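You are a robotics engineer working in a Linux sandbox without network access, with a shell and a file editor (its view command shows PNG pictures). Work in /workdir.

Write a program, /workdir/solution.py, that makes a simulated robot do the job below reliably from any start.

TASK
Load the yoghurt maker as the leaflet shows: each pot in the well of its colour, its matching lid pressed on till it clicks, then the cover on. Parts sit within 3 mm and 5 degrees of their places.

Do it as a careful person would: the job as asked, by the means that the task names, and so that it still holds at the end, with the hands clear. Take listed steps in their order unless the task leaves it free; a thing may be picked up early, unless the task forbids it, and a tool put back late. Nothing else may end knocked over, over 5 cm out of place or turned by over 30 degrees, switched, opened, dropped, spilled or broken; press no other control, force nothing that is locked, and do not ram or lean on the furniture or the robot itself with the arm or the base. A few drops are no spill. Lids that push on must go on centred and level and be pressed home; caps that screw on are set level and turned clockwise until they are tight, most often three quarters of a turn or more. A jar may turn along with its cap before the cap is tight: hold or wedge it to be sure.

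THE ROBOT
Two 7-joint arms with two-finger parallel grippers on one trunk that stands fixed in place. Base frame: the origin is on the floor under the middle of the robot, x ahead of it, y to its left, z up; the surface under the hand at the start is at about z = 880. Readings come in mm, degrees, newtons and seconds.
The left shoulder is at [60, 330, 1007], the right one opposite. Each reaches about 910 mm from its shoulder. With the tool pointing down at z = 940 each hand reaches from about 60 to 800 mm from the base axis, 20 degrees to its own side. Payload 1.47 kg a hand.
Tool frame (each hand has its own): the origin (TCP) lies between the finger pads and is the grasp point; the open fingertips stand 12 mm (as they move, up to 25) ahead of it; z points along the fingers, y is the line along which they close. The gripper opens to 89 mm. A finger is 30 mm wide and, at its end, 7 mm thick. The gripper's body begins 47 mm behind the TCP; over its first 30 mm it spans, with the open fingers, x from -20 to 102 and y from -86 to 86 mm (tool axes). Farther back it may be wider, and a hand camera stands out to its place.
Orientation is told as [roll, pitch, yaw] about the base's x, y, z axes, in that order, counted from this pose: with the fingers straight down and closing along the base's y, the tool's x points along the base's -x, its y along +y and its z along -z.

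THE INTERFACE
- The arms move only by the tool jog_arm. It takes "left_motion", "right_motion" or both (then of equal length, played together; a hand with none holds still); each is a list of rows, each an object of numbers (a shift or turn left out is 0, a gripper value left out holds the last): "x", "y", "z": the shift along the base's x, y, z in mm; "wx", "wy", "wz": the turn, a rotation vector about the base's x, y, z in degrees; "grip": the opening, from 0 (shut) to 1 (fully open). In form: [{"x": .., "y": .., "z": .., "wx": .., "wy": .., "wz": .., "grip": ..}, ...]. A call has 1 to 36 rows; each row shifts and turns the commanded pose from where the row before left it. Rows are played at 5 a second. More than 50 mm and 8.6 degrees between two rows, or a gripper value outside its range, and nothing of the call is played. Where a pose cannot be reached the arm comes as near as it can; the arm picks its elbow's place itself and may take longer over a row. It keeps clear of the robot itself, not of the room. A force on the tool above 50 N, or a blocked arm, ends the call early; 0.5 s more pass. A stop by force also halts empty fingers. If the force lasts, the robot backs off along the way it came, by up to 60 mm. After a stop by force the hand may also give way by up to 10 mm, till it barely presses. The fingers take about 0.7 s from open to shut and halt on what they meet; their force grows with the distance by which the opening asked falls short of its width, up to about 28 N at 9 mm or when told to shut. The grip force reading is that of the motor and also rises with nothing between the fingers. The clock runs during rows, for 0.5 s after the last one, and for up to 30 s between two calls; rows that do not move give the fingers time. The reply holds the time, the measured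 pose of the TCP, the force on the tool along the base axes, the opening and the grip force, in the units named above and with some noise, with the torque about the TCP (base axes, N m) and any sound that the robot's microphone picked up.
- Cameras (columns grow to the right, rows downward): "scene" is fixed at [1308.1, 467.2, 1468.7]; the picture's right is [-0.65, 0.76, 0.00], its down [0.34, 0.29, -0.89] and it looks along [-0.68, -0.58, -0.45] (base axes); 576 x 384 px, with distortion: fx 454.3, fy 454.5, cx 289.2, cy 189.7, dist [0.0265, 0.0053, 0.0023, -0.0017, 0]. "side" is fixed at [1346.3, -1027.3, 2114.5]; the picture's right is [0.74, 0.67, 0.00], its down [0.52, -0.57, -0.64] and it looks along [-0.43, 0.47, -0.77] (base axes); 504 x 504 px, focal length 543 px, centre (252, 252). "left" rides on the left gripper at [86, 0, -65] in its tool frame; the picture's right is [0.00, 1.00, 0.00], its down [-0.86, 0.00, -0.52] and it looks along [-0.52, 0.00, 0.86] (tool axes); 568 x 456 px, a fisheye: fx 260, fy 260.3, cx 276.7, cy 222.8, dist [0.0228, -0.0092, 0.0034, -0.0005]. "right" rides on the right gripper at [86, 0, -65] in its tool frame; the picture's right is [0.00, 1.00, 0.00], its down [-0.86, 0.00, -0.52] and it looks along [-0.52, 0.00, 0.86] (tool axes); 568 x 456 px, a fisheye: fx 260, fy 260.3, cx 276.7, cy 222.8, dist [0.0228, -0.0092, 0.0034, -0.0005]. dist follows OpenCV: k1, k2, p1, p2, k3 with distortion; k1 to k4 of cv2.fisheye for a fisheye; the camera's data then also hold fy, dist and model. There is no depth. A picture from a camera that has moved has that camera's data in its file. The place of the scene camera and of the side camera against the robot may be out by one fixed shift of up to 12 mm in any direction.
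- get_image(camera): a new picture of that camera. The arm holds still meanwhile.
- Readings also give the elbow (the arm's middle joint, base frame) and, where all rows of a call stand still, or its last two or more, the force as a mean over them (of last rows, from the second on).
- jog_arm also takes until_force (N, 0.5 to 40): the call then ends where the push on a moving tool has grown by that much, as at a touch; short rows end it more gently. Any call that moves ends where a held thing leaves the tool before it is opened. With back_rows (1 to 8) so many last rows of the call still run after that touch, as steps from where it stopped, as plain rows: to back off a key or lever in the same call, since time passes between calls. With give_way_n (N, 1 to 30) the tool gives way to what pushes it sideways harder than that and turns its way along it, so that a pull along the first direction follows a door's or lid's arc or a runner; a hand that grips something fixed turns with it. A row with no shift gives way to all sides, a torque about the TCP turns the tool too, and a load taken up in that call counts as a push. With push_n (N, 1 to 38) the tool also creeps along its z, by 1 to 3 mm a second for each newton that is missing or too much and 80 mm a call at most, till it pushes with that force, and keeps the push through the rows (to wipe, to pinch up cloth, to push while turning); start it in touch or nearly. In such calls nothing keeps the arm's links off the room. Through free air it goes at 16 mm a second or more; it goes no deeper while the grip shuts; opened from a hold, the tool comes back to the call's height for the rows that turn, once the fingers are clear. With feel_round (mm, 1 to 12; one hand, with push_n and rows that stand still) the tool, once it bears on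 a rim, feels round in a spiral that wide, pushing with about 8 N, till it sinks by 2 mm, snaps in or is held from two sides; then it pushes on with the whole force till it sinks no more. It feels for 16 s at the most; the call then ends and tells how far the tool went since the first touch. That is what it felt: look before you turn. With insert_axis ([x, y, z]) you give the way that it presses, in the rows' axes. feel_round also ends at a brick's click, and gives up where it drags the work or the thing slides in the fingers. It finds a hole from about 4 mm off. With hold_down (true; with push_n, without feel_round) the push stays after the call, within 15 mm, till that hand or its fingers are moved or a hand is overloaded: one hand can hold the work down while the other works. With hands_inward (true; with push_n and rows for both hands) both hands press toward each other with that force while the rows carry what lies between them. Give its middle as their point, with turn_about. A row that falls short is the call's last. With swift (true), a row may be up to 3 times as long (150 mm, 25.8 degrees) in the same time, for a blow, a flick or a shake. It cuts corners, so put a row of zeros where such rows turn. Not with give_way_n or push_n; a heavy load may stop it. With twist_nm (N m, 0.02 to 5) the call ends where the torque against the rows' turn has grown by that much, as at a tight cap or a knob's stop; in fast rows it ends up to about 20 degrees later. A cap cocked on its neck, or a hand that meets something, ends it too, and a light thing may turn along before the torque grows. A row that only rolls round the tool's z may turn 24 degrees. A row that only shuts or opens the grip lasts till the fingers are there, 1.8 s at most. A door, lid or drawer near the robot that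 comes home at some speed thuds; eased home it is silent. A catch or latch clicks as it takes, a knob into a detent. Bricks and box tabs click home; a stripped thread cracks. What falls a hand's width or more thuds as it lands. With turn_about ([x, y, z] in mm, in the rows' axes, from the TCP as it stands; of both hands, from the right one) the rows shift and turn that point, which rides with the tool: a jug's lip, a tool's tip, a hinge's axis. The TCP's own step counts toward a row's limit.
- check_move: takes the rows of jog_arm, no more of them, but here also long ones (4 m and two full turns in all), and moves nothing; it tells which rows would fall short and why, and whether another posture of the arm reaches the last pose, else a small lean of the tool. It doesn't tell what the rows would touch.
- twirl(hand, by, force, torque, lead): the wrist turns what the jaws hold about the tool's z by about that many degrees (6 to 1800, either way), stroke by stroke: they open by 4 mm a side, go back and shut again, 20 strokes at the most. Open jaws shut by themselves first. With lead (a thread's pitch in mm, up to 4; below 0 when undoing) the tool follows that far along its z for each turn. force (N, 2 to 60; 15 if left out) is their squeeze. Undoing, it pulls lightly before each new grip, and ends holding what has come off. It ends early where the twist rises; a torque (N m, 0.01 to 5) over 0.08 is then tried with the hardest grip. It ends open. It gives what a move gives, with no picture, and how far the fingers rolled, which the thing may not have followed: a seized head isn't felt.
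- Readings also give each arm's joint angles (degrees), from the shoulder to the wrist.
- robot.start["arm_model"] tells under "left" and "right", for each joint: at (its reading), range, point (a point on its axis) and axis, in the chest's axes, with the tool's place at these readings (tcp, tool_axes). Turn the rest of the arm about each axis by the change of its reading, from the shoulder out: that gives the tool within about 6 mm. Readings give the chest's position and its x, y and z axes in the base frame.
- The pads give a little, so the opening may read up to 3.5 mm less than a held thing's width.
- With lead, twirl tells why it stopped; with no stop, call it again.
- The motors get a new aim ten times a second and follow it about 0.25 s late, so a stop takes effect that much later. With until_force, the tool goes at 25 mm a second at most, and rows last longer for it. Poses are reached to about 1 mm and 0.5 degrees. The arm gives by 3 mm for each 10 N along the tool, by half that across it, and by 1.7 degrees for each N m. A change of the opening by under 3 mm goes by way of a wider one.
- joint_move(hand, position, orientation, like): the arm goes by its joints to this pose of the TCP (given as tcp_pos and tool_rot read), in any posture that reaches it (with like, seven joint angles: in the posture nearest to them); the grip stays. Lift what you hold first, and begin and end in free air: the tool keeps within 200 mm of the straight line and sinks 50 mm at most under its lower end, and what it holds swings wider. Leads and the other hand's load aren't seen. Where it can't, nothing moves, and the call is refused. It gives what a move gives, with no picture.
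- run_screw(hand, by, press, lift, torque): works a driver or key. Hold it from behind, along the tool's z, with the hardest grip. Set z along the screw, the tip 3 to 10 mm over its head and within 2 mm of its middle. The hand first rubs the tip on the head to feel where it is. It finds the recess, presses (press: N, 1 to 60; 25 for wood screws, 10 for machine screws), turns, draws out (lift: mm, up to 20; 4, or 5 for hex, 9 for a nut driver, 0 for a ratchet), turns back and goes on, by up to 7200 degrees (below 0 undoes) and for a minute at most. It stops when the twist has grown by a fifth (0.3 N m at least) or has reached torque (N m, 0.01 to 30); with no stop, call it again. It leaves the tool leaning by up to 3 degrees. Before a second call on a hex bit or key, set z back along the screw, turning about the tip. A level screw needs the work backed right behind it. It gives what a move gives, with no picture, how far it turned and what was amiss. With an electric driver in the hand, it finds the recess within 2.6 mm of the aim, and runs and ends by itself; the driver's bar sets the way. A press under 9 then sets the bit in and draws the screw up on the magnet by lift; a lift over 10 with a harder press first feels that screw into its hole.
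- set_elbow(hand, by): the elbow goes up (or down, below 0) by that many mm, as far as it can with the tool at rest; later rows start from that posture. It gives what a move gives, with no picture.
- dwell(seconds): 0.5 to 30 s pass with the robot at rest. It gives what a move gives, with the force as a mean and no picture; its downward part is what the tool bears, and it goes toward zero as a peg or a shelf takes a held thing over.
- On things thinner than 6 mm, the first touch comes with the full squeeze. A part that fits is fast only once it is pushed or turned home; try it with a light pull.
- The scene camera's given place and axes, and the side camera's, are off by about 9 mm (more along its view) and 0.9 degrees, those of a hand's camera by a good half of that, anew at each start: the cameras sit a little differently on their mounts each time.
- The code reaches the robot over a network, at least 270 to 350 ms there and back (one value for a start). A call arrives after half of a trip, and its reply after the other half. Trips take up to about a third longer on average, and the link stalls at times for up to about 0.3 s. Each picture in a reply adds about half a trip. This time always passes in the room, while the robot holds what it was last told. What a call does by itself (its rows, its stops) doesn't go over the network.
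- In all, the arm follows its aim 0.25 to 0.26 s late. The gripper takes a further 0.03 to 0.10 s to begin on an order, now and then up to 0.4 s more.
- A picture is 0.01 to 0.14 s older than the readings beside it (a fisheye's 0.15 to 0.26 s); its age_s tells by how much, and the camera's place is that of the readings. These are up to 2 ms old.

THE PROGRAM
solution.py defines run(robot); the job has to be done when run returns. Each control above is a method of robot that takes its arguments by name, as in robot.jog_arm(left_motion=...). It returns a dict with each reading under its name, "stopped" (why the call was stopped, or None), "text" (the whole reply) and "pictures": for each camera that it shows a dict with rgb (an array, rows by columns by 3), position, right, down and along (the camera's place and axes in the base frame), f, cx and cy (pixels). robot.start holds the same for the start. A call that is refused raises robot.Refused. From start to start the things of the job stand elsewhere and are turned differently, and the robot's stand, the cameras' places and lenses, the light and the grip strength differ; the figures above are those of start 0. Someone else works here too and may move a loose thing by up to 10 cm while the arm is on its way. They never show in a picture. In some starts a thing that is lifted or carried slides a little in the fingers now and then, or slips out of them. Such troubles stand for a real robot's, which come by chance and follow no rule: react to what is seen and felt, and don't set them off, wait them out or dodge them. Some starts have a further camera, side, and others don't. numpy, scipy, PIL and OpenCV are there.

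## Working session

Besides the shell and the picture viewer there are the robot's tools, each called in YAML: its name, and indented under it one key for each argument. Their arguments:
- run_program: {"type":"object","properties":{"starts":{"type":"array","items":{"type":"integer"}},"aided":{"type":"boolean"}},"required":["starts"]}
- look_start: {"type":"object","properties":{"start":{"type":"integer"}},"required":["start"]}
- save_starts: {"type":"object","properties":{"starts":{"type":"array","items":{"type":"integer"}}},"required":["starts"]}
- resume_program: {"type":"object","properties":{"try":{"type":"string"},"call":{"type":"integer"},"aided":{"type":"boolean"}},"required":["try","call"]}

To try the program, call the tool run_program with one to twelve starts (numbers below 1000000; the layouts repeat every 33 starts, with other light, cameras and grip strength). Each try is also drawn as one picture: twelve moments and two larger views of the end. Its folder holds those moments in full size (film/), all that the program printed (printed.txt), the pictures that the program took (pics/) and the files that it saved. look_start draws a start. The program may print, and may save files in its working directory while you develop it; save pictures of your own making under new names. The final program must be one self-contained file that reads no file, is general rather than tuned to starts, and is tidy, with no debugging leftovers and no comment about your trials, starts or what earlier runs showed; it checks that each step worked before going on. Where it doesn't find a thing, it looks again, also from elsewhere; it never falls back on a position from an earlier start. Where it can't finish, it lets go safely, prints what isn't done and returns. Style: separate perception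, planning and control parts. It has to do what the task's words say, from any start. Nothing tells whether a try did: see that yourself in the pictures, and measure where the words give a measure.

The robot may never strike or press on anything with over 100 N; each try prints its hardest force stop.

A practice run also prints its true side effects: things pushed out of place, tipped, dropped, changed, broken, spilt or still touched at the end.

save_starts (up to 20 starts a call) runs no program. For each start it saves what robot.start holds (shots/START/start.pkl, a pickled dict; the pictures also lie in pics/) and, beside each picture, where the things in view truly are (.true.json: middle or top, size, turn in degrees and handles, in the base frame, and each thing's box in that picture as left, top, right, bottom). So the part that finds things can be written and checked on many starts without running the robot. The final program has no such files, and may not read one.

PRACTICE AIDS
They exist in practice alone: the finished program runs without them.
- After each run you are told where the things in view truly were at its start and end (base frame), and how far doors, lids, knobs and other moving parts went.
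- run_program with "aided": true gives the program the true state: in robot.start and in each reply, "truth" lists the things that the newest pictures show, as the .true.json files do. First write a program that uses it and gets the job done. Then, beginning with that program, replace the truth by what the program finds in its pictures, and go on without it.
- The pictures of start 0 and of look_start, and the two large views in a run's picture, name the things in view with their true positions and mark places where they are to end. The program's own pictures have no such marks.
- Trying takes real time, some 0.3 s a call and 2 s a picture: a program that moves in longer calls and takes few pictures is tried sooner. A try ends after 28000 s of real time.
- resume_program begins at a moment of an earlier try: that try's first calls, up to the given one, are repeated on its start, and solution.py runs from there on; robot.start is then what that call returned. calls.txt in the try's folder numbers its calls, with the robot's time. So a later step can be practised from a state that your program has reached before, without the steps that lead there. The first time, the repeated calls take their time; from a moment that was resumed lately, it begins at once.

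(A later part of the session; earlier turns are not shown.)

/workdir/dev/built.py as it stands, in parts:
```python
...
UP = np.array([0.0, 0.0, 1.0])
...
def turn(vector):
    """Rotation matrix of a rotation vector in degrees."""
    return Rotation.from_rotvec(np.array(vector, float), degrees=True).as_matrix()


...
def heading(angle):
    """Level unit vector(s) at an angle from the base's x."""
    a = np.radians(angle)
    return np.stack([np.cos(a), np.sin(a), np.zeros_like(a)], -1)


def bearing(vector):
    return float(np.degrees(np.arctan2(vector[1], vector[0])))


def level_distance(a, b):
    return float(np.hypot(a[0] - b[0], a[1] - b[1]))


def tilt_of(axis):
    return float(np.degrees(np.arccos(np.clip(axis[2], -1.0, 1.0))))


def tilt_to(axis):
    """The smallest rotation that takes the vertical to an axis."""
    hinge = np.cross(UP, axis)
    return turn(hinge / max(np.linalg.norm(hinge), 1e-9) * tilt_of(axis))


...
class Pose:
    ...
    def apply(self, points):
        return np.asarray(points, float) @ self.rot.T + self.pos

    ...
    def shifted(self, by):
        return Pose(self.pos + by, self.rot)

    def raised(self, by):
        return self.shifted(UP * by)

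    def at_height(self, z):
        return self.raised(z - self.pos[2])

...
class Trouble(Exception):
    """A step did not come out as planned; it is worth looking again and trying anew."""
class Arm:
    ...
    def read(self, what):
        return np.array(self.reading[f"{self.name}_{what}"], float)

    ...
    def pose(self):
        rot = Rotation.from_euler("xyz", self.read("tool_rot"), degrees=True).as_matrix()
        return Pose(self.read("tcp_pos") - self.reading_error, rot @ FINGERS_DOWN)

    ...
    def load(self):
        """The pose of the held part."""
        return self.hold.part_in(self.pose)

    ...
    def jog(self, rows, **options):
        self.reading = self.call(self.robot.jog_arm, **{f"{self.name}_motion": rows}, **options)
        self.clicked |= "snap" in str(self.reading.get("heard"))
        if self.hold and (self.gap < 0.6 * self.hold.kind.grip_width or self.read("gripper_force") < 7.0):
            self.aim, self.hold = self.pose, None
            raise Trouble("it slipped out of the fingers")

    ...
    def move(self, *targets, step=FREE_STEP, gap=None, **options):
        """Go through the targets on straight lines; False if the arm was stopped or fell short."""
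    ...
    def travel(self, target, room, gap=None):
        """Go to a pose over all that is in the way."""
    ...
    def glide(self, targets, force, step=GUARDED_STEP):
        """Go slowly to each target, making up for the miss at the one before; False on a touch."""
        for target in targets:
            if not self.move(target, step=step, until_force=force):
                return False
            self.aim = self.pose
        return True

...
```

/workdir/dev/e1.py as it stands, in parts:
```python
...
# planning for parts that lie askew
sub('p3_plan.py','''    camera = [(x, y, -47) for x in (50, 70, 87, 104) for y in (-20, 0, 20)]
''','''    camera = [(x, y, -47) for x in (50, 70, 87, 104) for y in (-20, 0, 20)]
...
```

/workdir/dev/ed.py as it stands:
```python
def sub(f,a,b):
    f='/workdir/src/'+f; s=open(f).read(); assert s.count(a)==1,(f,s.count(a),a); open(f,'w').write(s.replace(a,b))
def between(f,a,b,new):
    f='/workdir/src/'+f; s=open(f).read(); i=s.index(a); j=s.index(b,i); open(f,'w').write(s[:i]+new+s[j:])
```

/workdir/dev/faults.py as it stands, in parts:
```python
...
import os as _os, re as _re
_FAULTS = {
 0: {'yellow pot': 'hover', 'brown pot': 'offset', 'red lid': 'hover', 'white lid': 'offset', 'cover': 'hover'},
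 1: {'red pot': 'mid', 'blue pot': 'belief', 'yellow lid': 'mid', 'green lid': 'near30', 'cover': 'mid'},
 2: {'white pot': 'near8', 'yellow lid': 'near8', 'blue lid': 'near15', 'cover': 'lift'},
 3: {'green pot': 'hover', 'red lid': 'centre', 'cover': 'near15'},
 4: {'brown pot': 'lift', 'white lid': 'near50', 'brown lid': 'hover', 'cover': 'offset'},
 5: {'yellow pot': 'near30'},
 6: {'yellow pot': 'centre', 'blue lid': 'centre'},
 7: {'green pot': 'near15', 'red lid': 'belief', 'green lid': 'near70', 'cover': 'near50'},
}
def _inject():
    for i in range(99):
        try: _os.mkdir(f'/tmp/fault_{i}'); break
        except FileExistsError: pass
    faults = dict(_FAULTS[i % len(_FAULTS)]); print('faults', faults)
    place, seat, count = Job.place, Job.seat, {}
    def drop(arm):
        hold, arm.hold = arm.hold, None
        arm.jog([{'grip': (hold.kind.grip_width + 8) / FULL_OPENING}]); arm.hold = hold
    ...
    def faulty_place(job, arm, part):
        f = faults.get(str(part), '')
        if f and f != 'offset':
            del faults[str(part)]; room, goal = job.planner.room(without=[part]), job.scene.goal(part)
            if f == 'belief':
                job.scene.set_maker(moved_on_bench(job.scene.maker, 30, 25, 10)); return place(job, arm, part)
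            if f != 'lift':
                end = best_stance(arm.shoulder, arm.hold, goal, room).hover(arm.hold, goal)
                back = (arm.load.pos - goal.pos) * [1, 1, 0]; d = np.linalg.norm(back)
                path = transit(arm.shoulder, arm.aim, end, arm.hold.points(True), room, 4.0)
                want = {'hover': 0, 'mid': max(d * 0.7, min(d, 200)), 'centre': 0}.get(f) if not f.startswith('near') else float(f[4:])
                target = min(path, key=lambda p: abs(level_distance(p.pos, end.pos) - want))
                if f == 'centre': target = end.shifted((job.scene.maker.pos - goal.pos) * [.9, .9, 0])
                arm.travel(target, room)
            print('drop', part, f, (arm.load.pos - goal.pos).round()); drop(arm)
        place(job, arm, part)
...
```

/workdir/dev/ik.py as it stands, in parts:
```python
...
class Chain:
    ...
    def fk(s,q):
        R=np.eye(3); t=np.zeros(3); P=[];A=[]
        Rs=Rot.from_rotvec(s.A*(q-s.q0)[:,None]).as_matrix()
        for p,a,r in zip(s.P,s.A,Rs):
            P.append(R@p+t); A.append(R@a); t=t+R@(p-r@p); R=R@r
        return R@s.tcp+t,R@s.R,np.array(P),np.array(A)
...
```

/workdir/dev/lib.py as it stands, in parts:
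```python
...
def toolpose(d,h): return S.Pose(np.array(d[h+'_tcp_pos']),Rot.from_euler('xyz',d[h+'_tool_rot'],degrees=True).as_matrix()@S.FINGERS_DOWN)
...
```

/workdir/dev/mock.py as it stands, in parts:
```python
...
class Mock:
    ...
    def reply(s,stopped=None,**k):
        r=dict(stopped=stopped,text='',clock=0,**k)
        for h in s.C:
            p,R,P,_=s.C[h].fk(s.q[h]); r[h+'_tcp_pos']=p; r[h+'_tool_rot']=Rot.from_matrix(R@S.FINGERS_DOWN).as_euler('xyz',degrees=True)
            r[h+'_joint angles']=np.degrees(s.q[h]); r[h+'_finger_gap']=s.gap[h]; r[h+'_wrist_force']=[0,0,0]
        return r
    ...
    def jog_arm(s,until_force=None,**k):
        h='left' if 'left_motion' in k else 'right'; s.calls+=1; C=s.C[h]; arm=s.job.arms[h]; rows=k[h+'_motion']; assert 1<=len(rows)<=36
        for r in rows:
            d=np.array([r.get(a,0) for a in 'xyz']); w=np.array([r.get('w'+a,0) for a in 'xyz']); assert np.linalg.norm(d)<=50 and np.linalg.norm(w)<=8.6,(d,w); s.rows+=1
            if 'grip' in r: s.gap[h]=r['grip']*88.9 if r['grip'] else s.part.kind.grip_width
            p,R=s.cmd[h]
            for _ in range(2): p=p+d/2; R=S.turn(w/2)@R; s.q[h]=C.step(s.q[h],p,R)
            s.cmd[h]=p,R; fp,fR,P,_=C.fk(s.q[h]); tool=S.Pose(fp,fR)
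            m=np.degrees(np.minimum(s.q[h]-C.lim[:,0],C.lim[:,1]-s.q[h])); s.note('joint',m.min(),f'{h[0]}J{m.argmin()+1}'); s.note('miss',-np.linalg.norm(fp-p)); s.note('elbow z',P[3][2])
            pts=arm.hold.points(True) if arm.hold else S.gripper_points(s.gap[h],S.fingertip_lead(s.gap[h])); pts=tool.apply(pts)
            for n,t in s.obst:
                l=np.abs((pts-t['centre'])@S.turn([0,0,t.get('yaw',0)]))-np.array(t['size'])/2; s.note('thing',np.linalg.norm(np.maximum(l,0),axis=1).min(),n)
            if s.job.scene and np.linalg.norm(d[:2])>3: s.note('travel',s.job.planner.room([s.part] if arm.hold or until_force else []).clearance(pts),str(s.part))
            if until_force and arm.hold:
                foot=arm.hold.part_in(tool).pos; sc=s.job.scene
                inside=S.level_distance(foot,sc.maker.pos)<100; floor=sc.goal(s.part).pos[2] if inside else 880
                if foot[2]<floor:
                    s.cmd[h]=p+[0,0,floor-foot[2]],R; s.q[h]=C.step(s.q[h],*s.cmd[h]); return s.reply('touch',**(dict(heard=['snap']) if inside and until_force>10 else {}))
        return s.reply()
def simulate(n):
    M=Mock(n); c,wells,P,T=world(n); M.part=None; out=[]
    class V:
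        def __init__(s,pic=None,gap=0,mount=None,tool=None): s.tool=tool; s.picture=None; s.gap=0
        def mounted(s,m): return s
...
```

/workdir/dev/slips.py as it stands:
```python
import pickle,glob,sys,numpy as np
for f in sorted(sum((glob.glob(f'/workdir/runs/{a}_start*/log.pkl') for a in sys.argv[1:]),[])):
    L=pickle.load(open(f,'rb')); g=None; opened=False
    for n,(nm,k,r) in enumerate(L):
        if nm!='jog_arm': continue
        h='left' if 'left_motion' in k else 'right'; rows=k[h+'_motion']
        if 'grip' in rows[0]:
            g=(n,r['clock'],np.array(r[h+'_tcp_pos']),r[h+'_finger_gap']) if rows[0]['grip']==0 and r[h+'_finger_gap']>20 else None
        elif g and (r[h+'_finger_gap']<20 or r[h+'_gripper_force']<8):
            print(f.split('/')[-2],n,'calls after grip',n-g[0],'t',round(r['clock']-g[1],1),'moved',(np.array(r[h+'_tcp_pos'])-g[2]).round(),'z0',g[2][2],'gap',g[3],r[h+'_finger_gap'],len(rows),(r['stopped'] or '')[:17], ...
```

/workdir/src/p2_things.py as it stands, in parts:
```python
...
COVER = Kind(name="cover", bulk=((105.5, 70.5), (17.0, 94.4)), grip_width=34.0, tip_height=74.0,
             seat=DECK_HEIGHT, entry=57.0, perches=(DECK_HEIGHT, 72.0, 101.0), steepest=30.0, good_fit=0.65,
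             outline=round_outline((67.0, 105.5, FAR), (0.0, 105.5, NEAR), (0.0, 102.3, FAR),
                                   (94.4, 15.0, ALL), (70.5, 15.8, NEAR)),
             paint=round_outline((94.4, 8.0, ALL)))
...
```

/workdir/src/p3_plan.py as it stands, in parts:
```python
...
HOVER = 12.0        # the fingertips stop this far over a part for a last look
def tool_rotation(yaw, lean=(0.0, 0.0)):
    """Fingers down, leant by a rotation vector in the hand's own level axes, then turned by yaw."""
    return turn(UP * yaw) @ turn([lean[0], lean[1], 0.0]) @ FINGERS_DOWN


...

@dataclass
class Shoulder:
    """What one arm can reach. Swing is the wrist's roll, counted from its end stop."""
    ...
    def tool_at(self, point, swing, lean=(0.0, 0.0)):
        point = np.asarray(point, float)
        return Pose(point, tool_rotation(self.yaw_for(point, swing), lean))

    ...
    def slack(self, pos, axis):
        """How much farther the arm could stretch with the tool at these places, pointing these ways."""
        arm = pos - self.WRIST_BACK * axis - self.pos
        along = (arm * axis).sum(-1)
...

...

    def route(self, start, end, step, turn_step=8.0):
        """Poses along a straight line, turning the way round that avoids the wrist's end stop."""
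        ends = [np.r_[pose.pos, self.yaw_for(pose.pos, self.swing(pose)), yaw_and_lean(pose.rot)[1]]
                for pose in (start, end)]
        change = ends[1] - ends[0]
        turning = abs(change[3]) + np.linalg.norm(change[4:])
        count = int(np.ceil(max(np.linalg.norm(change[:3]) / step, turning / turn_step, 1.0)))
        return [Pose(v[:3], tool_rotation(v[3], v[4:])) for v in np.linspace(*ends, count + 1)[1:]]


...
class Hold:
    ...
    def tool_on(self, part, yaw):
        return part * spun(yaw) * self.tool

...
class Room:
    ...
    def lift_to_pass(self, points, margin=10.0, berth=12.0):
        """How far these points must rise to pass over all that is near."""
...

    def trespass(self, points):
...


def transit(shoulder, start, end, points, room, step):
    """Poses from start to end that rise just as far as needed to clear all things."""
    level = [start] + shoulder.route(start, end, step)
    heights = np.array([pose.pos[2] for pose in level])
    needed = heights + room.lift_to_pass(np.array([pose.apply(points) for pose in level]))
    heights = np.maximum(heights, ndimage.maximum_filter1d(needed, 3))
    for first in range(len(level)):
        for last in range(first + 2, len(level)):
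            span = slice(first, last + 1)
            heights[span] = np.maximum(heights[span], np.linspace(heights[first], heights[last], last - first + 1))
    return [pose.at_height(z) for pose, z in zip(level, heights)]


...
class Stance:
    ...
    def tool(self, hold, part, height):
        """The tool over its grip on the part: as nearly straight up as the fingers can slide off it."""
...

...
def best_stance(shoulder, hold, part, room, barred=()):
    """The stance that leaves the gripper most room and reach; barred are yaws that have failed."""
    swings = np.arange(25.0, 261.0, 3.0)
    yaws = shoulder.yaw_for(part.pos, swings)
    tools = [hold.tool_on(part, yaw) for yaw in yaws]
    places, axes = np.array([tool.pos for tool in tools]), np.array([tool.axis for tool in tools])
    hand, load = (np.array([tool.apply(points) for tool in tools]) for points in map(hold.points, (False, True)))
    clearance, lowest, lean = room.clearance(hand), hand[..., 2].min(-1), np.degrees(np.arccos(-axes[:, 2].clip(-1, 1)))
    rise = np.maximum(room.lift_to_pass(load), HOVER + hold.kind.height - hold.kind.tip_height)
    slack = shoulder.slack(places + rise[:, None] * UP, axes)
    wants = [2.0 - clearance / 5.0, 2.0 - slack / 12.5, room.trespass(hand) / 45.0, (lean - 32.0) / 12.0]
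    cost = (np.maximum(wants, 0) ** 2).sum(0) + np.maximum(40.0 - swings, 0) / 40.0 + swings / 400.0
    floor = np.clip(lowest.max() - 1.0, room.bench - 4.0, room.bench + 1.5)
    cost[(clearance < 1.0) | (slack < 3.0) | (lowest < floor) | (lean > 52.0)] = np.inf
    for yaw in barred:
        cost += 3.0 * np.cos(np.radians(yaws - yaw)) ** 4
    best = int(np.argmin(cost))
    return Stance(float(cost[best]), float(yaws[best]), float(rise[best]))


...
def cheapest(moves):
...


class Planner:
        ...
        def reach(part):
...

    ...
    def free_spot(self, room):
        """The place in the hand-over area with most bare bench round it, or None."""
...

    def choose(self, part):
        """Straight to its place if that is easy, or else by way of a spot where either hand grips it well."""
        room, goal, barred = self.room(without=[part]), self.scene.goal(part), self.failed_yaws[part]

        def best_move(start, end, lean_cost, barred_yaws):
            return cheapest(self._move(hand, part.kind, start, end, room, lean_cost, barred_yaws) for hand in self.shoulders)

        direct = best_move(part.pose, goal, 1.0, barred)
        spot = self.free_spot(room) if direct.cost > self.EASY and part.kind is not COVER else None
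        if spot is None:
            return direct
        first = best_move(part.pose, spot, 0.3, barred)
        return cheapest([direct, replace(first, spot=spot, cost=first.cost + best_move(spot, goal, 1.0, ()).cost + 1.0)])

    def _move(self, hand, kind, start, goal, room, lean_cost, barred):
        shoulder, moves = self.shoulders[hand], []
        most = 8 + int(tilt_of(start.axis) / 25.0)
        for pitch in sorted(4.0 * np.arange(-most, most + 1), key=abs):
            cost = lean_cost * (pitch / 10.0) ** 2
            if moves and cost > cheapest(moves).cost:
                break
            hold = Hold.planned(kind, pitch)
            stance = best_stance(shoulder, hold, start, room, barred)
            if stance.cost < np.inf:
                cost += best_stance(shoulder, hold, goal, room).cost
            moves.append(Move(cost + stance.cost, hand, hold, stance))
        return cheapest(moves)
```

```bash
cd /workdir/dev; python3 - <<'EOF'
s=open('mock.py').read()
s=s.replace("r[h+'_wrist_force']=[0,0,0]","r[h+'_wrist_force']=[0,0,0]; r[h+'_gripper_force']=20")
s=s.replace("    class V:\n","""    if os.environ.get('LIE'):
        rng=np.random.default_rng(n); key=(S.POT,'yellow'); way=S.heading(rng.uniform(0,360)); others=[(p.pos,k[0].radius) for k,p in P.items() if k!=key]+[(c,112)]
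        if os.environ['LIE']=='bench':
            while True:
                f=rng.uniform(.2,.9); mid=P[key].pos*f+c*(1-f)+np.r_[rng.uniform(-60,60,2),0]; mid[2]=880+28.2
                if all(S.level_distance(mid,p)>r+48 for p,r in others): break
            R=S.tilt_to(way); P[key]=S.Pose(mid-36*way,R)
        else:
            key=(S.POT,rng.choice(S.COLOURS)); R=S.turn(50*way); P[key]=S.Pose(wells[key[1]]+[0,0,48]-R[:,2]*[14,14,0],R)
        print('  askew',key[1],P[key].pos,P[key].axis)
    class V:
""")
open('mock.py','w').write(s)
EOF
export OMP_NUM_THREADS=1; (V=1 LIE=bench timeout 500 python3 mock.py 0 1 2 3 4 5 6 7 8 9 10 11 > /tmp/m1.txt 2>&1 &  V=1 LIE=well timeout 500 python3 mock.py 0 1 2 3 4 5 6 7 8 9 > /tmp/m2.txt 2>&1; wait); cut -c1-330 /tmp/m1.txt /tmp/m2.txt
```

```text
  askew yellow [751.1 282.8 908.2] [-0.7 -0.8 -0. ]
0 FAIL the yellow pot is lost or cannot be gripped where it is 85 calls 13 elbow 595 rows joint=22/lJ7@68 miss=0@85 elbow z=1193@26 thing=61/citrus press@62 travel=16/white pot@57 pyel:l(inf) pyel:l(inf) pwhi>l12(2.5) pyel:l(inf) pyel:l(inf) pyel:l(inf) pyel:l(inf)
  askew yellow [740.5  34.5 908.2] [-1.  -0.1  0. ]
1 done 234 calls 19 elbow 1605 rows joint=14/lJ4@70 miss=0@234 elbow z=1193@123 travel=3/yellow pot@65 pyel:l(inf) pred>l(1.7) pyel:l(inf) pyel:l(inf) pwhi:r-4(1.0) pyel>l-40(10.7) pgre>l-4(1.9) pblu:r-12(2.3) pbro>l-4(1.8)
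  askew yellow [606.1 -61.1 908.2] [-0.1  1.  -0. ]
2 done 233 calls 20 elbow 1554 rows joint=13/lJ4@70 miss=0@233 elbow z=1177@153 travel=10/cover@228 pwhi>r16(3.6) pred:r12(2.1) pyel>l-40(10.3) pbro>l-12(2.2) pblu:r-8(1.7) pgre>l-4(1.9)
  askew yellow [715.5  17.9 908.2] [0.9 0.5 0. ]
3 FAIL the right arm did not get where it was sent 37 calls 3 elbow 329 rows joint=0/rJ4@33 miss=-900@35 elbow z=832@37 travel=-28/white pot@35 pred:r-12(3.0) pyel:l(inf) pwhi>r20(4.0)
  askew yellow [678.3 265.8 908.2] [ 0.9 -0.4  0. ]
4 FAIL the yellow pot is lost or cannot be gripped where it is 98 calls 16 elbow 662 rows joint=20/rJ7@65 miss=0@98 elbow z=1191@52 travel=16/white pot@67 pyel:l(inf) pred>l(1.6) pyel:l(inf) pyel:l(inf) pwhi>l-16(2.6) pyel:l(inf) pyel:l(inf) pyel:l(inf) pyel:l(inf)
  askew yellow [717.3 282.7 908.2] [ 0.3 -0.9 -0. ]
5 FAIL the yellow pot is lost or cannot be gripped where it is 84 calls 14 elbow 540 rows joint=23/rJ7@84 miss=0@84 elbow z=1202@26 travel=16/red pot@51 pwhi>l-12(2.1) pyel:l(inf) pyel:l(inf) pyel:l(inf)
  askew yellow [738.4 193.  908.2] [-1.  -0.2  0. ]
6 FAIL the yellow pot is lost or cannot be gripped where it is 86 calls 14 elbow 582 rows joint=23/lJ7@71 miss=0@86 elbow z=1199@40 travel=16/white pot@58 pyel:l(inf) pyel:l(inf) pwhi>l-12(2.2) pyel:l(inf) pyel:l(inf) pyel:l(inf) pyel:l(inf)
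  askew yellow [645.6   5.1 908.2] [-0.7 -0.7  0. ]
7 FAIL the yellow pot is lost or cannot be gripped where it is 83 calls 13 elbow 541 rows joint=22/rJ7@68 miss=0@83 elbow z=1228@53 travel=10/red pot@29 pyel:l(inf) pred>l(1.6) pyel:l(inf) pyel:l(inf) pyel:l(inf) pyel:l(inf) pyel:l(inf)
  askew yellow [682.3 165.7 908.2] [-0.5  0.9  0. ]
8 done 235 calls 22 elbow 1547 rows joint=21/rJ7@77 miss=0@235 elbow z=1190@59 travel=10/cover@230 pyel>l-40(12.1) pred:r-4(0.8) pwhi>l12(3.6) pgre>l(1.6) pblu:r-12(2.3) pbro>l-4(1.9)
  askew yellow [721.  235.3 908.2] [ 0.7 -0.7 -0. ]
9 FAIL the yellow pot is lost or cannot be gripped where it is 85 calls 15 elbow 542 rows joint=22/rJ7@11 miss=0@85 elbow z=1204@49 travel=10/white pot@54 pyel:l(inf) pred>l(1.6) pyel:l(inf) pyel:l(inf) pwhi:r-8(1.2) pyel:l(inf) pyel:l(inf) pyel:l(inf)
  askew yellow [740.2 264.6 908.2] [ 1.  -0.3 -0. ]
10 FAIL the yellow pot is lost or cannot be gripped where it is 87 calls 15 elbow 580 rows joint=21/lJ7@18 miss=0@87 elbow z=1193@32 travel=16/white pot@58 pyel:l(inf) pred:r-8(1.2) pyel:l(inf) pwhi>l-16(2.7) pyel:l(inf) pyel:l(inf) pyel:l(inf) pyel:l(inf)
  askew yellow [710.6 191.5 908.2] [ 0.7  0.7 -0. ]
11 FAIL the yellow pot is lost or cannot be gripped where it is 93 calls 11 elbow 672 rows joint=23/lJ7@78 miss=0@93 elbow z=1196@50 travel=16/white pot@67 pyel:l(inf) pred>l(1.6) pyel:l(inf) pyel:l(inf) pwhi>l12(2.7) pyel:l(inf) pyel:l(inf) pyel:l(inf) pyel:l(inf)
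  askew brown [ 550.6 -224.9  928. ] [-0.6  0.5  0.6]
0 done 248 calls 23 elbow 1789 rows joint=0/lJ1@174 miss=-2@179 elbow z=1156@200 thing=18/citrus press@164 travel=-12/brown pot@126 pyel>l-4(2.5) pyel:r-4(0.5) pred:r-4(0.8) pwhi>l12(3.7) pblu>l-20(3.3) pbro>l-20(6.3) lwhi>l-4(2.0) lgre:r-12(2.0) lblu:r-4(0.8)
  askew blue [ 552.4 -211.7  928. ] [-0.1  0.8  0.6]
1 done 239 calls 15 elbow 1795 rows joint=19/rJ7@114 miss=0@239 elbow z=1195@131 travel=-13/blue pot@112 pyel>l-8(2.8) pred>l(1.9) pwhi:r8(1.5) pgre>l-4(2.1) pblu>r28(7.1) pbro>l-4(1.9)
  askew yellow [ 454.8 -211.1  928. ] [0.8 0.1 0.6]
2 done 240 calls 17 elbow 1702 rows joint=23/lJ7@31 miss=0@240 elbow z=1177@160 travel=10/cover@235 pwhi>l20(3.7) pred>l(4.9) pred:r(3.6) pyel>r20(3.2) pbro>l-12(2.2) pblu:r-8(1.7) pgre>l-4(1.9)
  askew red [ 714.9 -356.8  928. ] [ 0.4 -0.7  0.6]
3 done 231 calls 19 elbow 1586 rows joint=9/rJ7@26 miss=0@231 elbow z=1183@133 travel=-12/red pot@26 pred>r-40(8.2) pred:r-4(0.8) pyel>l16(5.1) pyel:r-4(1.0) pwhi>r-24(3.7) pgre>l-4(1.7) pbro:r8(1.7) pblu:r-12(2.4) lred:r4(1.0) lyel:r-4(0.7) c:r-4(0.4)
  askew green [611.8 -98.  928. ] [-0.3 -0.7  0.6]
4 done 240 calls 17 elbow 1703 rows joint=13/rJ4@106 miss=0@240 elbow z=1165@210 travel=-11/green pot@103 pyel>l-8(3.8) pyel:r-4(1.6) pred>l(1.9) pwhi>l-20(3.0) pgre>r-28(7.0) pbro>l-4(2.0) lgre:r-4(0.6) lblu:r-4(0.8)
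  askew yellow [ 543.2 -125.4  928. ] [-0.7 -0.3  0.6]
5 done 225 calls 22 elbow 1501 rows joint=23/rJ7@11 miss=0@225 elbow z=1162@193 travel=10/cover@220 pwhi>l-16(2.6) pyel:r-8(2.1) pbro>l-8(2.5) pgre:l8(1.4) lwhi>l-4(2.7) lyel:l-4(0.6) lblu:r-4(0.6) lgre:r-4(0.5)
  askew brown [ 550.8 -272.4  928. ] [-0.2  0.7  0.6]
6 done 235 calls 12 elbow 1773 rows joint=22/rJ7@200 miss=0@235 elbow z=1165@176 travel=10/cover@230 pyel>l-8(2.6) pyel:r-4(0.5) pwhi>l-16(2.7) pgre>l(1.8) pblu>r-16(4.5) pbro>l-16(3.7) lwhi:r8(2.0)
  askew blue [ 553.2 -151.6  928. ] [-0.5  0.5  0.6]
7 done 228 calls 15 elbow 1625 rows joint=21/rJ7@118 miss=0@228 elbow z=1168@210 travel=10/cover@223 pyel>l-8(2.9) pyel:r-4(0.7) pred>l(1.9) pgre>l(1.9) pblu:r8(2.0) pbro>l-4(2.0) lgre:r8(1.4) lbro:r4(0.9)
  askew red [ 660.9 -271.   928. ] [0.7 0.4 0.6]
8 FAIL the red pot is lost or cannot be gripped where it is 95 calls 13 elbow 742 rows joint=20/rJ7@35 miss=0@95 elbow z=1205@52 travel=10/yellow pot@39 pyel>l-8(3.0) pred:l(inf) pwhi>l16(3.6) pred:l(inf) pred:l(inf) pred:l(inf) pred:l(inf)
  askew green [ 615.8 -150.6  928. ] [-0.6 -0.5  0.6]
9 done 220 calls 19 elbow 1501 rows joint=20/rJ7@121 miss=0@220 elbow z=1175@160 travel=10/cover@215 pyel>l-8(2.5) pred>l(1.9) pwhi:r-12(2.0) pgre:r-8(2.0) pbro>l-4(1.9)
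```

```bash
cd /workdir/dev; cat > t24.py <<'EOF'
import os; os.environ['LIE']='bench'
from mock import *
J=Mock.jog_arm
def j(s,**k):
    r=J(s,**k); h='left' if 'left_motion' in k else 'right'
    if s.calls>=26: print(s.calls,h,len(k[h+'_motion']),r[h+'_tcp_pos'].round(),r[h+'_tool_rot'].round(),r[h+'_joint angles'].round(), 'cmd',s.cmd[h][0].round())
    return r
Mock.jog_arm=j
simulate(3)
M=Mock(3); print(np.degrees(M.C['right'].lim).round().tolist())
EOF
OMP_NUM_THREADS=1 timeout 300 python3 t24.py; python3 slips.py 013 012 | tail -30
```

```text
  askew yellow [715.5  17.9 908.2] [0.9 0.5 0. ]
26 right 7 [ 576.  141. 1029.] [  0. -12.  17.] [  38.   42.   12.   51.  -14.   78. -149.] cmd [ 576.  141. 1029.]
27 right 20 [ 718. -364. 1029.] [ -0. -12. -43.] [   5.   31.   -7.   67.   -4.   73. -137.] cmd [ 718. -364. 1029.]
28 right 9 [ 718. -364.  991.] [ -0. -12. -43.] [   5.   31.   -7.   74.   -5.   67. -137.] cmd [ 718. -364.  991.]
29 right 3 [ 718. -364.  984.] [ -0. -12. -43.] [   5.   31.   -7.   75.   -5.   65. -136.] cmd [ 718. -364.  984.]
30 right 13 [ 718. -364.  962.] [  0. -12. -43.] [   5.   31.   -7.   78.   -5.   62. -136.] cmd [ 718. -364.  962.]
31 right 1 [ 718. -364.  962.] [ -0. -12. -43.] [   5.   31.   -7.   78.   -5.   62. -136.] cmd [ 718. -364.  962.]
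32 right 6 [ 718. -364. 1029.] [ -0. -12. -43.] [   5.   31.   -7.   67.   -4.   73. -137.] cmd [ 718. -364. 1029.]
33 right 17 [ 741.  -65. 1004.] [  -2.   17. -136.] [ 18.  74.   2.  -3.   7.  94. -24.] cmd [ 743.  -65. 1030.]
34 right 2 [ 741.  -65. 1004.] [  -2.   17. -136.] [ 18.  74.   2.  -3.   7.  94. -24.] cmd [ 745.  -65. 1057.]
35 right 16 [ 497. -458. 1055.] [-50.  31. -50.] [175. -68.  61.  -3.  72. 159. 175.] cmd [ 345. -422. 1222.]
37 right 11 [-196.   88.  940.] [131. -21. 146.] [ -78. -116.  155.   -3.  152.  151.  175.] cmd [ 197. -357. 1336.]
3 FAIL the right arm did not get where it was sent 37 calls 3 elbow 329 rows joint=0/rJ4@33 miss=-900@35 elbow z=832@37 travel=-28/white pot@35
[[-175.0, 175.0], [-116.0, 118.0], [-175.0, 175.0], [-3.0, 181.0], [-175.0, 175.0], [-95.0, 178.0], [-175.0, 175.0]]
012_start37 44 calls after grip 1 t 2.5 moved [ 2.  1. 82.] z0 947.7 gap 55.8 0.0 7 stopped in row 7  None
012_start37 139 calls after grip 1 t 2.5 moved [-0. -2. 80.] z0 951.8 gap 55.8 0.1 7 stopped in row 7  None
012_start37 232 calls after grip 1 t 2.6 moved [-1.  2. 53.] z0 946.7 gap 55.4 0.0 5 stopped in row 5  None
012_start41 107 calls after grip 1 t 2.5 moved [-0.  1. 89.] z0 937.6 gap 54.4 0.0 8 stopped in row 8  None
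013_start53 48 calls after grip 1 t 3.2 moved [-0.  1. 90.] z0 937.2 gap 55.1 0.0 8 stopped in row 8  None
013_start53 139 calls after grip 1 t 2.8 moved [ 0.  0. 81.] z0 949.3 gap 55.5 0.2 7 stopped in row 7  None
013_start53 168 calls after grip 1 t 2.7 moved [-0. -2. 82.] z0 947.8 gap 55.7 0.0 7 stopped in row 7  None
013_start53 357 calls after grip 3 t 6.1 moved [-224. -236.   36.] z0 915.4 gap 57.4 49.7 13  None
013_start55 63 calls after grip 3 t 6.2 moved [176. -84.  89.] z0 937.3 gap 55.1 0.1 15 stopped in row 9  None
013_start55 205 calls after grip 1 t 2.3 moved [ 0.  0. 52.] z0 949.5 gap 55.7 0.0 5 stopped in row 5  None
013_start55 303 calls after grip 1 t 1.7 moved [-6. -0. 45.] z0 910.0 gap 56.7 46.0 4  None
```

```bash
cd /workdir/dev; cat ik.py; cat > t25.py <<'EOF'
from mock import *
M=Mock(3); C=M.C['right']; m=M.d['arm_model']['right']
sh=S.Shoulder(np.array(M.d['chest position'])+m['point'][1]); print(sh.pos)
for q in ([18,74,2,-3,7,94,-24],[18,74,2,0,7,94,-24],[18,74,2,10,7,94,-24],[18,74,2,20,7,94,-24],[18,74,2,30,7,94,-24],[18,60,2,20,7,94,-24]):
    p,R,P,_=C.fk(np.radians(q)); print(q,p,sh.slack(p,R[:,2]))
R=Rot.from_euler('xyz',[-2,17,-136],degrees=True).as_matrix()@S.FINGERS_DOWN
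print(sh.slack(np.array([743,-65,1030.]),R[:,2]))
EOF
python3 t25.py
```

```text
import sys; sys.path.insert(0,'/workdir/dev')
from lib import *
class Chain:
    def __init__(s,m,chest):
        s.q0=np.radians(m['at']); s.P=np.array(m['point'])+chest; s.A=np.array(m['axis']); s.A/=np.linalg.norm(s.A,axis=1,keepdims=True)
        s.tcp=np.array(m['tcp'])+chest; s.R=np.array(m['tool_axes']).T; s.lim=np.radians(m['range'])
    def fk(s,q):
        R=np.eye(3); t=np.zeros(3); P=[];A=[]
        Rs=Rot.from_rotvec(s.A*(q-s.q0)[:,None]).as_matrix()
        for p,a,r in zip(s.P,s.A,Rs):
            P.append(R@p+t); A.append(R@a); t=t+R@(p-r@p); R=R@r
        return R@s.tcp+t,R@s.R,np.array(P),np.array(A)
    def jac(s,q):
        p,R,P,A=s.fk(q); return p,R,np.r_[np.cross(A,p-P).T/1000,A.T],P
    def step(s,q,pos,rot,W=np.ones(7),n=3,lam=1e-4):
        for _ in range(n):
            p,R,J,_=s.jac(q); e=np.r_[(pos-p)/1000,Rot.from_matrix(rot@R.T).as_rotvec()]
            JW=J*W; q=np.clip(q+W*(J.T@np.linalg.solve(JW@J.T+lam*np.eye(6),e)),s.lim[:,0],s.lim[:,1])
        return q
    def rows(s,q,rows,**k):
        p,R,_,_=s.fk(q)
        for r in rows:
            for _ in range(2):
                p=p+np.array([r.get(a,0) for a in 'xyz'])/2; R=S.turn([r.get('w'+a,0)/2 for a in 'xyz'])@R; q=s.step(q,p,R,**k)
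        return q
    def elbow_up(s,q):
        p0,R0,_,_=s.fk(q)
        for _ in range(200):
            p,R,J,P=s.jac(q); n=np.linalg.svd(J)[2][-1]*0.02
            z=[s.fk(q+k*n)[2][3][2] for k in (-1,0,1)]; k=np.argmax(z)-1
            if k==0: break
            q=s.step(q+k*n,p0,R0)
        return q
if __name__=='__main__':
    L=pickle.load(open(f'/workdir/runs/{sys.argv[1]}/log.pkl','rb')); st=L[0][2]
    C={h:Chain(st['arm_model'][h],np.array(st['chest position'])) for h in ('left','right')}; last=st
    for n,(name,k,r) in enumerate(L[:int(sys.argv[2])]):
        if name=='jog_arm':
            h='left' if 'left_motion' in k else 'right'; q=np.radians(last[h+'_joint angles'])
            q2=np.degrees(C[h].rows(q,k[h+'_motion']))
            if np.abs(q2-np.degrees(q)).max()>15: print(n,h[0],np.round(r[h+'_joint angles']),(q2-r[h+'_joint angles']).round())
        if 'clock' in r and 'left_tcp_pos' in r: last=r
[  59.9 -330.  1007. ]
[18, 74, 2, -3, 7, 94, -24] [ 743.4  -68.3 1006.2] 16.49407089775798
[18, 74, 2, 0, 7, 94, -24] [741.  -68.3 983.5] 12.92261988864368
[18, 74, 2, 10, 7, 94, -24] [725.  -71.  909.2] 4.158136572770331
[18, 74, 2, 20, 7, 94, -24] [697.  -77.9 838.9] 0.27235232904013174
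[18, 74, 2, 30, 7, 94, -24] [657.8 -88.8 774.5] 1.2957708583671774
[18, 60, 2, 20, 7, 94, -24] [ 716.3  -71.6 1009.3] 0.27235232904001805
5.473125798299293
```

```bash
cd /workdir/dev; cat > t26.py <<'EOF'
from lib import *
for f in sorted(glob.glob('/workdir/runs/01[0-9]_*/log.pkl')):
    L=pickle.load(open(f,'rb')); last=L[0][2]; out=[]
    SH={h:S.Shoulder(np.array(last['chest position'])+last['arm_model'][h]['point'][1]) for h in ('left','right')}; j4=[]
    for n,(name,k,r) in enumerate(L):
        if name=='jog_arm':
            h='left' if 'left_motion' in k else 'right'; p=toolpose(last,h); sl=[]
            for row in k[h+'_motion']:
                p=S.Pose(p.pos+[row.get(a,0) for a in 'xyz'],S.turn([row.get('w'+a,0) for a in 'xyz'])@p.rot); sl.append(SH[h].slack(p.pos,p.axis))
            out.append((round(min(sl)),n,round(sl[-1]),round(r[h+'_joint angles'][3]))); j4.append(r[h+'_joint angles'][3])
        if 'left_tcp_pos' in r: last=r
    print(f.split('/')[-2],sorted(out)[:2],'J4min',round(min(j4)))
EOF
python3 t26.py
```

```text
010_start12 [(17, 119, 17, 49), (18, 113, 18, 50)] J4min 49
010_start19 [(22, 151, 22, 53), (23, 19, 94, 86)] J4min 53
010_start2 [(6, 141, 19, 50), (15, 82, 21, 52)] J4min 48
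010_start3 [(6, 452, 44, 66), (11, 123, 17, 50)] J4min 50
011_start37 [(17, 179, 17, 50), (18, 173, 18, 50)] J4min 50
011_start39 [(18, 178, 18, 51), (20, 173, 20, 50)] J4min 50
011_start46 [(14, 107, 20, 50), (18, 113, 18, 50)] J4min 50
011_start47 [(17, 76, 17, 48), (18, 86, 18, 51)] J4min 48
011_start48 [(24, 22, 96, 86), (24, 186, 24, 55)] J4min 54
012_start34 [(17, 111, 17, 50), (18, 106, 18, 50)] J4min 50
012_start37 [(16, 202, 16, 49), (17, 208, 17, 49)] J4min 49
012_start38 [(10, 159, 23, 54), (14, 98, 21, 52)] J4min 50
012_start40 [(19, 133, 19, 51), (22, 127, 22, 52)] J4min 51
012_start41 [(20, 86, 20, 51), (21, 88, 35, 61)] J4min 51
012_start42 [(23, 102, 23, 55), (23, 107, 23, 53)] J4min 53
012_start43 [(-4, 327, 23, 18), (0, 328, 22, 53)] J4min 18
012_start44 [(20, 102, 20, 51), (20, 107, 20, 52)] J4min 50
013_start49 [(13, 122, 13, 46), (15, 124, 28, 57)] J4min 46
013_start50 [(21, 151, 21, 54), (21, 156, 21, 52)] J4min 52
013_start51 [(15, 258, 19, 53), (17, 256, 17, 47)] J4min 47
013_start53 [(5, 333, 25, 56), (21, 281, 21, 51)] J4min 51
013_start54 [(21, 144, 21, 52), (22, 150, 22, 52)] J4min 51
013_start55 [(17, 101, 17, 51), (18, 106, 18, 50)] J4min 50
013_start56 [(10, 171, 23, 54), (18, 239, 18, 51)] J4min 50
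013_start57 [(16, 186, 21, 52), (18, 191, 18, 51)] J4min 51
014_start58 [(18, 484, 18, 50), (19, 479, 19, 50)] J4min 50
014_start59 [(26, 23, 98, 87), (27, 41, 27, 57)] J4min 57
014_start60 [(2, 312, 22, 53), (8, 424, 22, 53)] J4min 48
014_start61 [(21, 73, 21, 52), (22, 68, 22, 53)] J4min 52
014_start62 [(15, 386, 115, 93), (16, 383, 16, 47)] J4min 47
014_start63 [(23, 149, 23, 52), (24, 20, 95, 86)] J4min 52
014_start64 [(17, 151, 17, 50), (18, 153, 38, 62)] J4min 50
014_start65 [(20, 196, 20, 53), (21, 174, 21, 52)] J4min 52
```

```bash
cd /workdir/dev; cat > e2.py <<'EOF'
from ed import *
sub('p3_plan.py','''    def route(self, start, end, step, turn_step=8.0):''','''    def within_reach(self, pose):
        """The pose, drawn in if the arm would be nearly straight there."""
        lack = max(14.0 - self.slack(pose.pos, pose.axis), 0.0)
        return pose.shifted(-1.1 * lack * heading(bearing(pose.pos - self.pos)))

    def route(self, start, end, step, turn_step=8.0):''')
between('p3_plan.py','def transit(','@dataclass\nclass Stance','''def lifted(path, points, room):
    """A path, raised into an arch on which these points of the tool clear all things."""
    heights = np.array([pose.pos[2] for pose in path])
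    needed = heights + room.lift_to_pass(np.array([pose.apply(points) for pose in path]))
    heights = np.maximum(heights, ndimage.maximum_filter1d(needed, 3))
    for first in range(len(path)):
        for last in range(first + 2, len(path)):
            span = slice(first, last + 1)
            heights[span] = np.maximum(heights[span], np.linspace(heights[first], heights[last], last - first + 1))
    return [pose.at_height(z) for pose, z in zip(path, heights)]


def transit(shoulder, start, end, points, room, step):
    """Poses from over the start to over the end that are clear of all things and within the arm's reach."""
    line = [start] + shoulder.route(start, end, step)
    bent = [shoulder.within_reach(high).at_height(low.pos[2]) for low, high in zip(line, lifted(line, points, room))]
    return lifted(bent, points, room)


''')
between('p3_plan.py','    tools = [hold.tool_on(part, yaw) for yaw in yaws]','    for yaw in barred:','''    tools = [hold.tool_on(part, yaw) for yaw in yaws]
    places, frames = np.array([tool.pos for tool in tools]), np.array([tool.rot for tool in tools])
    hand, load = (np.array([tool.apply(points) for tool in tools]) for points in map(hold.points, (False, True)))
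    rise = np.maximum(room.lift_to_pass(load), HOVER + hold.kind.height - hold.kind.tip_height)
    clearance, lowest = room.clearance(hand), hand[..., 2].min(-1)
    slack = shoulder.slack(places + rise[:, None] * UP, frames[..., 2])
    lean, roll = np.array([tilt_of(-tool.axis) for tool in tools]), np.degrees(np.abs(frames[:, 2, 1]))
    flaws = [2.0 - clearance / 5.0, 2.0 - slack / 12.5, room.trespass(hand) / 45.0, (lean - 32.0) / 12.0, roll / 12.0]
    cost = (np.maximum(flaws, 0) ** 2).sum(0) + np.maximum(40.0 - swings, 0) / 40.0 + swings / 400.0
    floor = np.clip(lowest.max() - 1.0, room.bench - 4.0, room.bench + 1.5)
    cost[(clearance < 1.0) | (slack < 3.0) | (lowest < floor) | (lean > 52.0)] = np.inf
''')
between('p3_plan.py','    def choose(self, part):','            if moves and cost >','''    def choose(self, part):
        """Straight to its place if that is easy, or else by way of a spot where either hand grips it well.

        A pot that has toppled may first be laid on that spot, pointing a way in which a hand can raise it.
        """
        kind, room, goal = part.kind, self.room(without=[part]), self.scene.goal(part)

        def best_move(start, end):
            barred, lean_cost = self.failed_yaws[part] if start is part.pose else (), 1.0 if end is goal else 0.3
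            return cheapest(self._move(hand, kind, start, end, room, lean_cost, barred) for hand in self.shoulders)

        def by_way_of(*stops):
            first, *later = map(best_move, (part.pose, *stops), (*stops, goal))
            return replace(first, spot=stops[0], cost=first.cost + sum(move.cost + 1.0 for move in later))

        direct = best_move(part.pose, goal)
        spot = self.free_spot(room) if direct.cost > self.EASY and kind is not COVER else None
        if spot is None:
            return direct
        ways = heading(np.arange(0.0, 360.0, 60.0)) if tilt_of(part.pose.axis) > 45.0 else []
        laid = [Pose(spot.pos + UP * kind.radius - way * kind.height / 2, tilt_to(way)) for way in ways]
        return cheapest([direct, by_way_of(spot)] + [by_way_of(pose, spot) for pose in laid])

    def _move(self, hand, kind, start, goal, room, lean_cost, barred):
        """The best move of one hand, which pitches no more against the part than room and reach call for."""
        shoulder, moves, tilt = self.shoulders[hand], [], tilt_of(goal.axis)
        for lean, pitch in sorted((abs(abs(pitch) - tilt), pitch) for pitch in np.arange(-88.0, 89.0, 4.0)):
            cost = lean_cost * (lean / 10.0) ** 2
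''')
sub('p3_plan.py','''            if moves and cost > cheapest(moves).cost:''','''            if lean > 32.5 + abs(tilt_of(start.axis) - tilt) / 7.0 or moves and cost > cheapest(moves).cost:''')
EOF
python3 e2.py; python3 - <<'EOF'
s=open('/workdir/dev/mock.py').read()
s=s.replace("floor=sc.goal(s.part).pos[2] if inside else 880","floor=sc.goal(s.part).pos[2] if inside else 880+28.2*(S.tilt_of(arm.load.axis)>60)")
open('/workdir/dev/mock.py','w').write(s)
EOF
export OMP_NUM_THREADS=1; (V=1 LIE=bench timeout 560 python3 mock.py 0 1 2 3 4 5 6 7 8 9 10 11 > /tmp/m1.txt 2>&1 &  V=1 LIE=well timeout 560 python3 mock.py 0 1 2 3 4 8 10 11 12 13 > /tmp/m2.txt 2>&1; wait); grep -v askew /tmp/m1.txt | cut -c1-260; grep -v askew /tmp/m2.txt | cut -c1-260
```

```text
0 done 261 calls 25 elbow 1764 rows joint=13/lJ4@36 miss=0@261 elbow z=1043@33 thing=18/citrus press@177 travel=10/cover@256 pyel>l88(11.5) pyel>l-40(9.5) pwhi>l12(2.5) pblu>l-16(2.8) pbro>l(1.6) lwhi>l-4(2.0) lgre:r-12(2.0) lblu:r-4(0.8)
1 done 233 calls 20 elbow 1564 rows joint=21/rJ7@198 miss=0@233 elbow z=1193@122 travel=5/yellow pot@64 pyel:l(inf) pred>l(1.7) pyel:l(inf) pyel:l(inf) pwhi:r-4(1.0) pyel>r-40(12.2) pgre>l-4(1.9) pblu:r-12(2.3) pbro>l-4(1.8)
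2 done 244 calls 21 elbow 1624 rows joint=12/lJ4@81 miss=0@244 elbow z=1177@164 travel=10/cover@239 pwhi>r16(3.6) pred:r12(2.1) pyel>l-84(11.3) pyel>l-40(9.1) pbro>l-12(2.2) pblu:r-8(1.7) pgre>l-4(1.9)
3 done 229 calls 16 elbow 1655 rows joint=18/rJ7@4 miss=0@229 elbow z=1030@47 travel=-4/yellow pot@39 pred:r-12(3.0) pyel>l84(24.4) pyel>l-40(10.1) pyel:r-4(1.0) pwhi>r-24(3.7) pgre>l-4(1.8) pbro:r8(1.7) pblu:r-12(2.3) lred:r4(1.0) lyel:r-4(0.6) c:r-4(0.4)
4 FAIL the yellow pot is lost or cannot be gripped where it is 98 calls 16 elbow 662 rows joint=20/rJ7@65 miss=0@98 elbow z=1191@52 travel=16/white pot@67 pyel:l(inf) pred>l(1.6) pyel:l(inf) pyel:l(inf) pwhi>l-16(2.6) pyel:l(inf) pyel:l(inf) pyel:l(inf) pyel:l
0 done 248 calls 23 elbow 1789 rows joint=0/lJ1@174 miss=-2@179 elbow z=1156@200 thing=18/citrus press@164 travel=-12/brown pot@126 pyel>l-4(2.5) pyel:r-4(0.5) pred:r-4(0.8) pwhi>l12(3.7) pblu>l-20(3.3) pbro>l-20(11.1) lwhi>l-4(2.0) lgre:r-12(2.0) lblu:r-4(0.8
1 done 248 calls 22 elbow 1830 rows joint=21/rJ7@213 miss=0@248 elbow z=1191@136 travel=-13/blue pot@113 pyel>l-8(2.8) pred>l(1.9) pwhi:r8(1.5) pgre>l-4(2.1) pblu>l-28(13.9) pbro>l-4(1.9)
2 done 240 calls 17 elbow 1702 rows joint=23/lJ7@31 miss=0@240 elbow z=1177@160 travel=10/cover@235 pwhi>l20(3.7) pred>l(4.9) pred:r(3.6) pyel>r20(3.2) pbro>l-12(2.2) pblu:r-8(1.7) pgre>l-4(1.9)
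3 done 236 calls 14 elbow 1670 rows joint=18/rJ7@4 miss=0@236 elbow z=1183@138 travel=10/cover@231 pred>r-84(11.2) pred>r-40(9.5) pred:r-4(0.8) pyel>l16(5.1) pyel:r-4(1.0) pwhi>r-24(3.7) pgre>l-4(1.7) pbro:r8(1.7) pblu:r-12(2.4) lred:r4(1.0) lyel:r-4(0.7) c:r-
4 done 240 calls 17 elbow 1703 rows joint=13/rJ4@106 miss=0@240 elbow z=1165@210 travel=-11/green pot@103 pyel>l-8(3.8) pyel:r-4(1.6) pred>l(1.9) pwhi>l-20(3.0) pgre>r-28(9.3) pbro>l-4(2.0) lgre:r-4(0.6) lblu:r-4(0.8)
8 done 252 calls 19 elbow 1759 rows joint=6/rJ4@64 miss=0@252 elbow z=1184@46 travel=-12/red pot@50 pyel>l-8(3.0) pred>r88(21.0) pred>r-40(9.1) pwhi>l12(3.1) pgre>l(1.6) pblu:r-12(2.3) pbro>l-4(1.8)
10 done 260 calls 23 elbow 1778 rows joint=21/lJ7@18 miss=0@260 elbow z=1156@223 travel=10/cover@255 pyel>l16(9.1) pyel:r16(5.1) pred:r-12(3.2) pwhi>l-16(2.7) pgre>l(1.7) pblu>l-24(3.7) pbro>l(1.6) lyel:r-16(3.4) lred:r8(1.5) lwhi>l-4(2.0) lgre:r-12(2.0) lblu:
```

```bash
cd /workdir/dev; cat > e3.py <<'EOF'
from ed import *
sub('p3_plan.py','''    slack = shoulder.slack(places + rise[:, None] * UP, frames[..., 2])
    lean, roll = np.array([tilt_of(-tool.axis) for tool in tools]), np.degrees(np.abs(frames[:, 2, 1]))
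    flaws = [2.0 - clearance / 5.0, 2.0 - slack / 12.5, room.trespass(hand) / 45.0, (lean - 32.0) / 12.0, roll / 12.0]
''','''    overlean = np.array([max(tilt_of(-tool.axis) - 32.0, 0.0) for tool in tools])
    slack = shoulder.slack(places + rise[:, None] * UP, frames[..., 2]) - overlean
    jaws_slope = np.abs(frames[:, 2, 1])
    flaws = [2.0 - clearance / 5.0, 2.0 - slack / 12.5, room.trespass(hand) / 45.0, overlean / 12.0, 5.0 * jaws_slope]
''')
sub('p3_plan.py','(lean > 52.0)','(overlean > 20.0)')
sub('p3_plan.py','heading(np.arange(0.0, 360.0, 60.0)) if','heading(np.arange(0.0, 360.0, 90.0)) if')
EOF
python3 e3.py
python3 - <<'EOF'
s=open('/workdir/dev/faults.py').read()
a=s.index('_FAULTS = {'); b=s.index('def _inject')
s=s[:a]+'''_FAULTS = {
 0: {'yellow pot': 'lay30', 'red lid': 'belief', 'cover': 'lift'},
 1: {'red pot': 'lay100', 'blue pot': 'belief', 'cover': 'mid'},
 2: {'white pot': 'near8', 'yellow lid': 'lift', 'cover': 'offset'},
 3: {'green pot': 'lay170', 'cover': 'near15'},
 4: {'brown pot': 'lay240', 'cover': 'near50'},
 5: {'yellow pot': 'near30', 'yellow lid': 'mid'},
 6: {'red pot': 'mid', 'blue pot': 'near15', 'cover': 'belief'},
 7: {'green pot': 'near15', 'red lid': 'mid', 'cover': 'near100'},
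}
'''+s[b:]
s=s.replace("""            if f != 'lift':
""","""            if f.startswith('lay'):
                spot = job.planner.free_spot(room); tool = arm.shoulder.tool_at(spot.pos + UP * 130, float(f[3:]))
                arm.travel(tool, room); tool = arm.shoulder.tool_at(spot.pos + UP * 130, float(f[3:]), (0, 52)); arm.move(tool)
                arm.glide([tool.raised(-100)], 3.0); hold, arm.hold = arm.hold, None; arm.jog([{'grip': 1.0}]); arm.move(tool)
                print('laid', part, spot.pos); arm.move(arm.shoulder.tool_at(spot.pos + UP * 150, float(f[3:]))); raise Trouble('laid down')
            if f != 'lift':
""")
open('/workdir/dev/faults.py','w').write(s)
EOF
python3 - <<'EOF'
import sys; sys.path.insert(0,'/workdir/dev')
from lib import *
R=S.tool_rotation(0,(0,52)); print('camera offset z',(R@[104,0,-47])[2])
EOF
export OMP_NUM_THREADS=1; time (timeout 560 python3 mock.py 0 1 2 3 4 5 6 7 8 9 10 11 12 13 14 15 16 > /tmp/m1.txt 2>&1 &  timeout 560 python3 mock.py 17 18 19 20 21 22 23 24 25 26 27 28 29 30 31 32 > /tmp/m2.txt 2>&1; wait); cut -c1-160 /tmp/m1.txt /tmp/m2.txt
```

```text
camera offset z 110.88920771540504
0 done 247 calls 22 elbow 1625 rows joint=23/rJ7@10 miss=0@247 elbow z=1156@199 thing=18/citrus press@163 travel=10/cover@242
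1 done 232 calls 18 elbow 1565 rows joint=21/rJ7@196 miss=0@232 elbow z=1194@74 travel=10/cover@227
2 done 207 calls 16 elbow 1375 rows joint=23/rJ7@10 miss=0@207 elbow z=1168@121 travel=10/cover@202
3 done 218 calls 16 elbow 1502 rows joint=18/rJ7@4 miss=0@218 elbow z=1183@120 travel=10/cover@213
4 done 231 calls 16 elbow 1548 rows joint=20/rJ7@38 miss=0@231 elbow z=1165@201 travel=10/cover@226
5 done 224 calls 21 elbow 1430 rows joint=23/rJ7@11 miss=0@224 elbow z=1162@192 travel=10/cover@219
6 done 218 calls 17 elbow 1426 rows joint=22/rJ7@183 miss=0@218 elbow z=1165@159 travel=10/cover@213
7 done 229 calls 16 elbow 1502 rows joint=23/lJ7@21 miss=0@229 elbow z=1168@207 travel=10/cover@224
8 done 234 calls 21 elbow 1526 rows joint=21/rJ7@77 miss=0@234 elbow z=1190@59 travel=10/cover@229
9 done 232 calls 19 elbow 1525 rows joint=20/rJ7@133 miss=0@232 elbow z=1175@172 travel=10/cover@227
17 done 232 calls 19 elbow 1487 rows joint=22/rJ7@9 miss=0@232 elbow z=1188@200 travel=10/cover@227
18 done 225 calls 22 elbow 1451 rows joint=22/rJ7@10 miss=0@225 elbow z=1162@190 travel=10/cover@220
19 done 227 calls 16 elbow 1506 rows joint=18/rJ7@192 miss=0@227 elbow z=1183@169 travel=10/cover@222
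20 done 238 calls 21 elbow 1541 rows joint=23/lJ7@21 miss=0@238 elbow z=1166@192 travel=10/cover@233
21 done 267 calls 30 elbow 1738 rows joint=21/lJ7@18 miss=0@267 elbow z=1172@247 travel=10/cover@262
22 done 228 calls 17 elbow 1492 rows joint=15/rJ7@188 miss=0@228 elbow z=1181@168 travel=10/cover@223
23 done 229 calls 24 elbow 1484 rows joint=16/rJ7@171 miss=0@229 elbow z=1161@139 travel=10/cover@224
24 done 230 calls 17 elbow 1510 rows joint=20/rJ7@36 miss=0@230 elbow z=1161@141 travel=10/cover@225
25 done 238 calls 13 elbow 1615 rows joint=23/rJ7@11 miss=0@238 elbow z=1165@208 travel=10/cover@233
real	9m20.026s
user	16m29.138s
sys	1m20.709s
```

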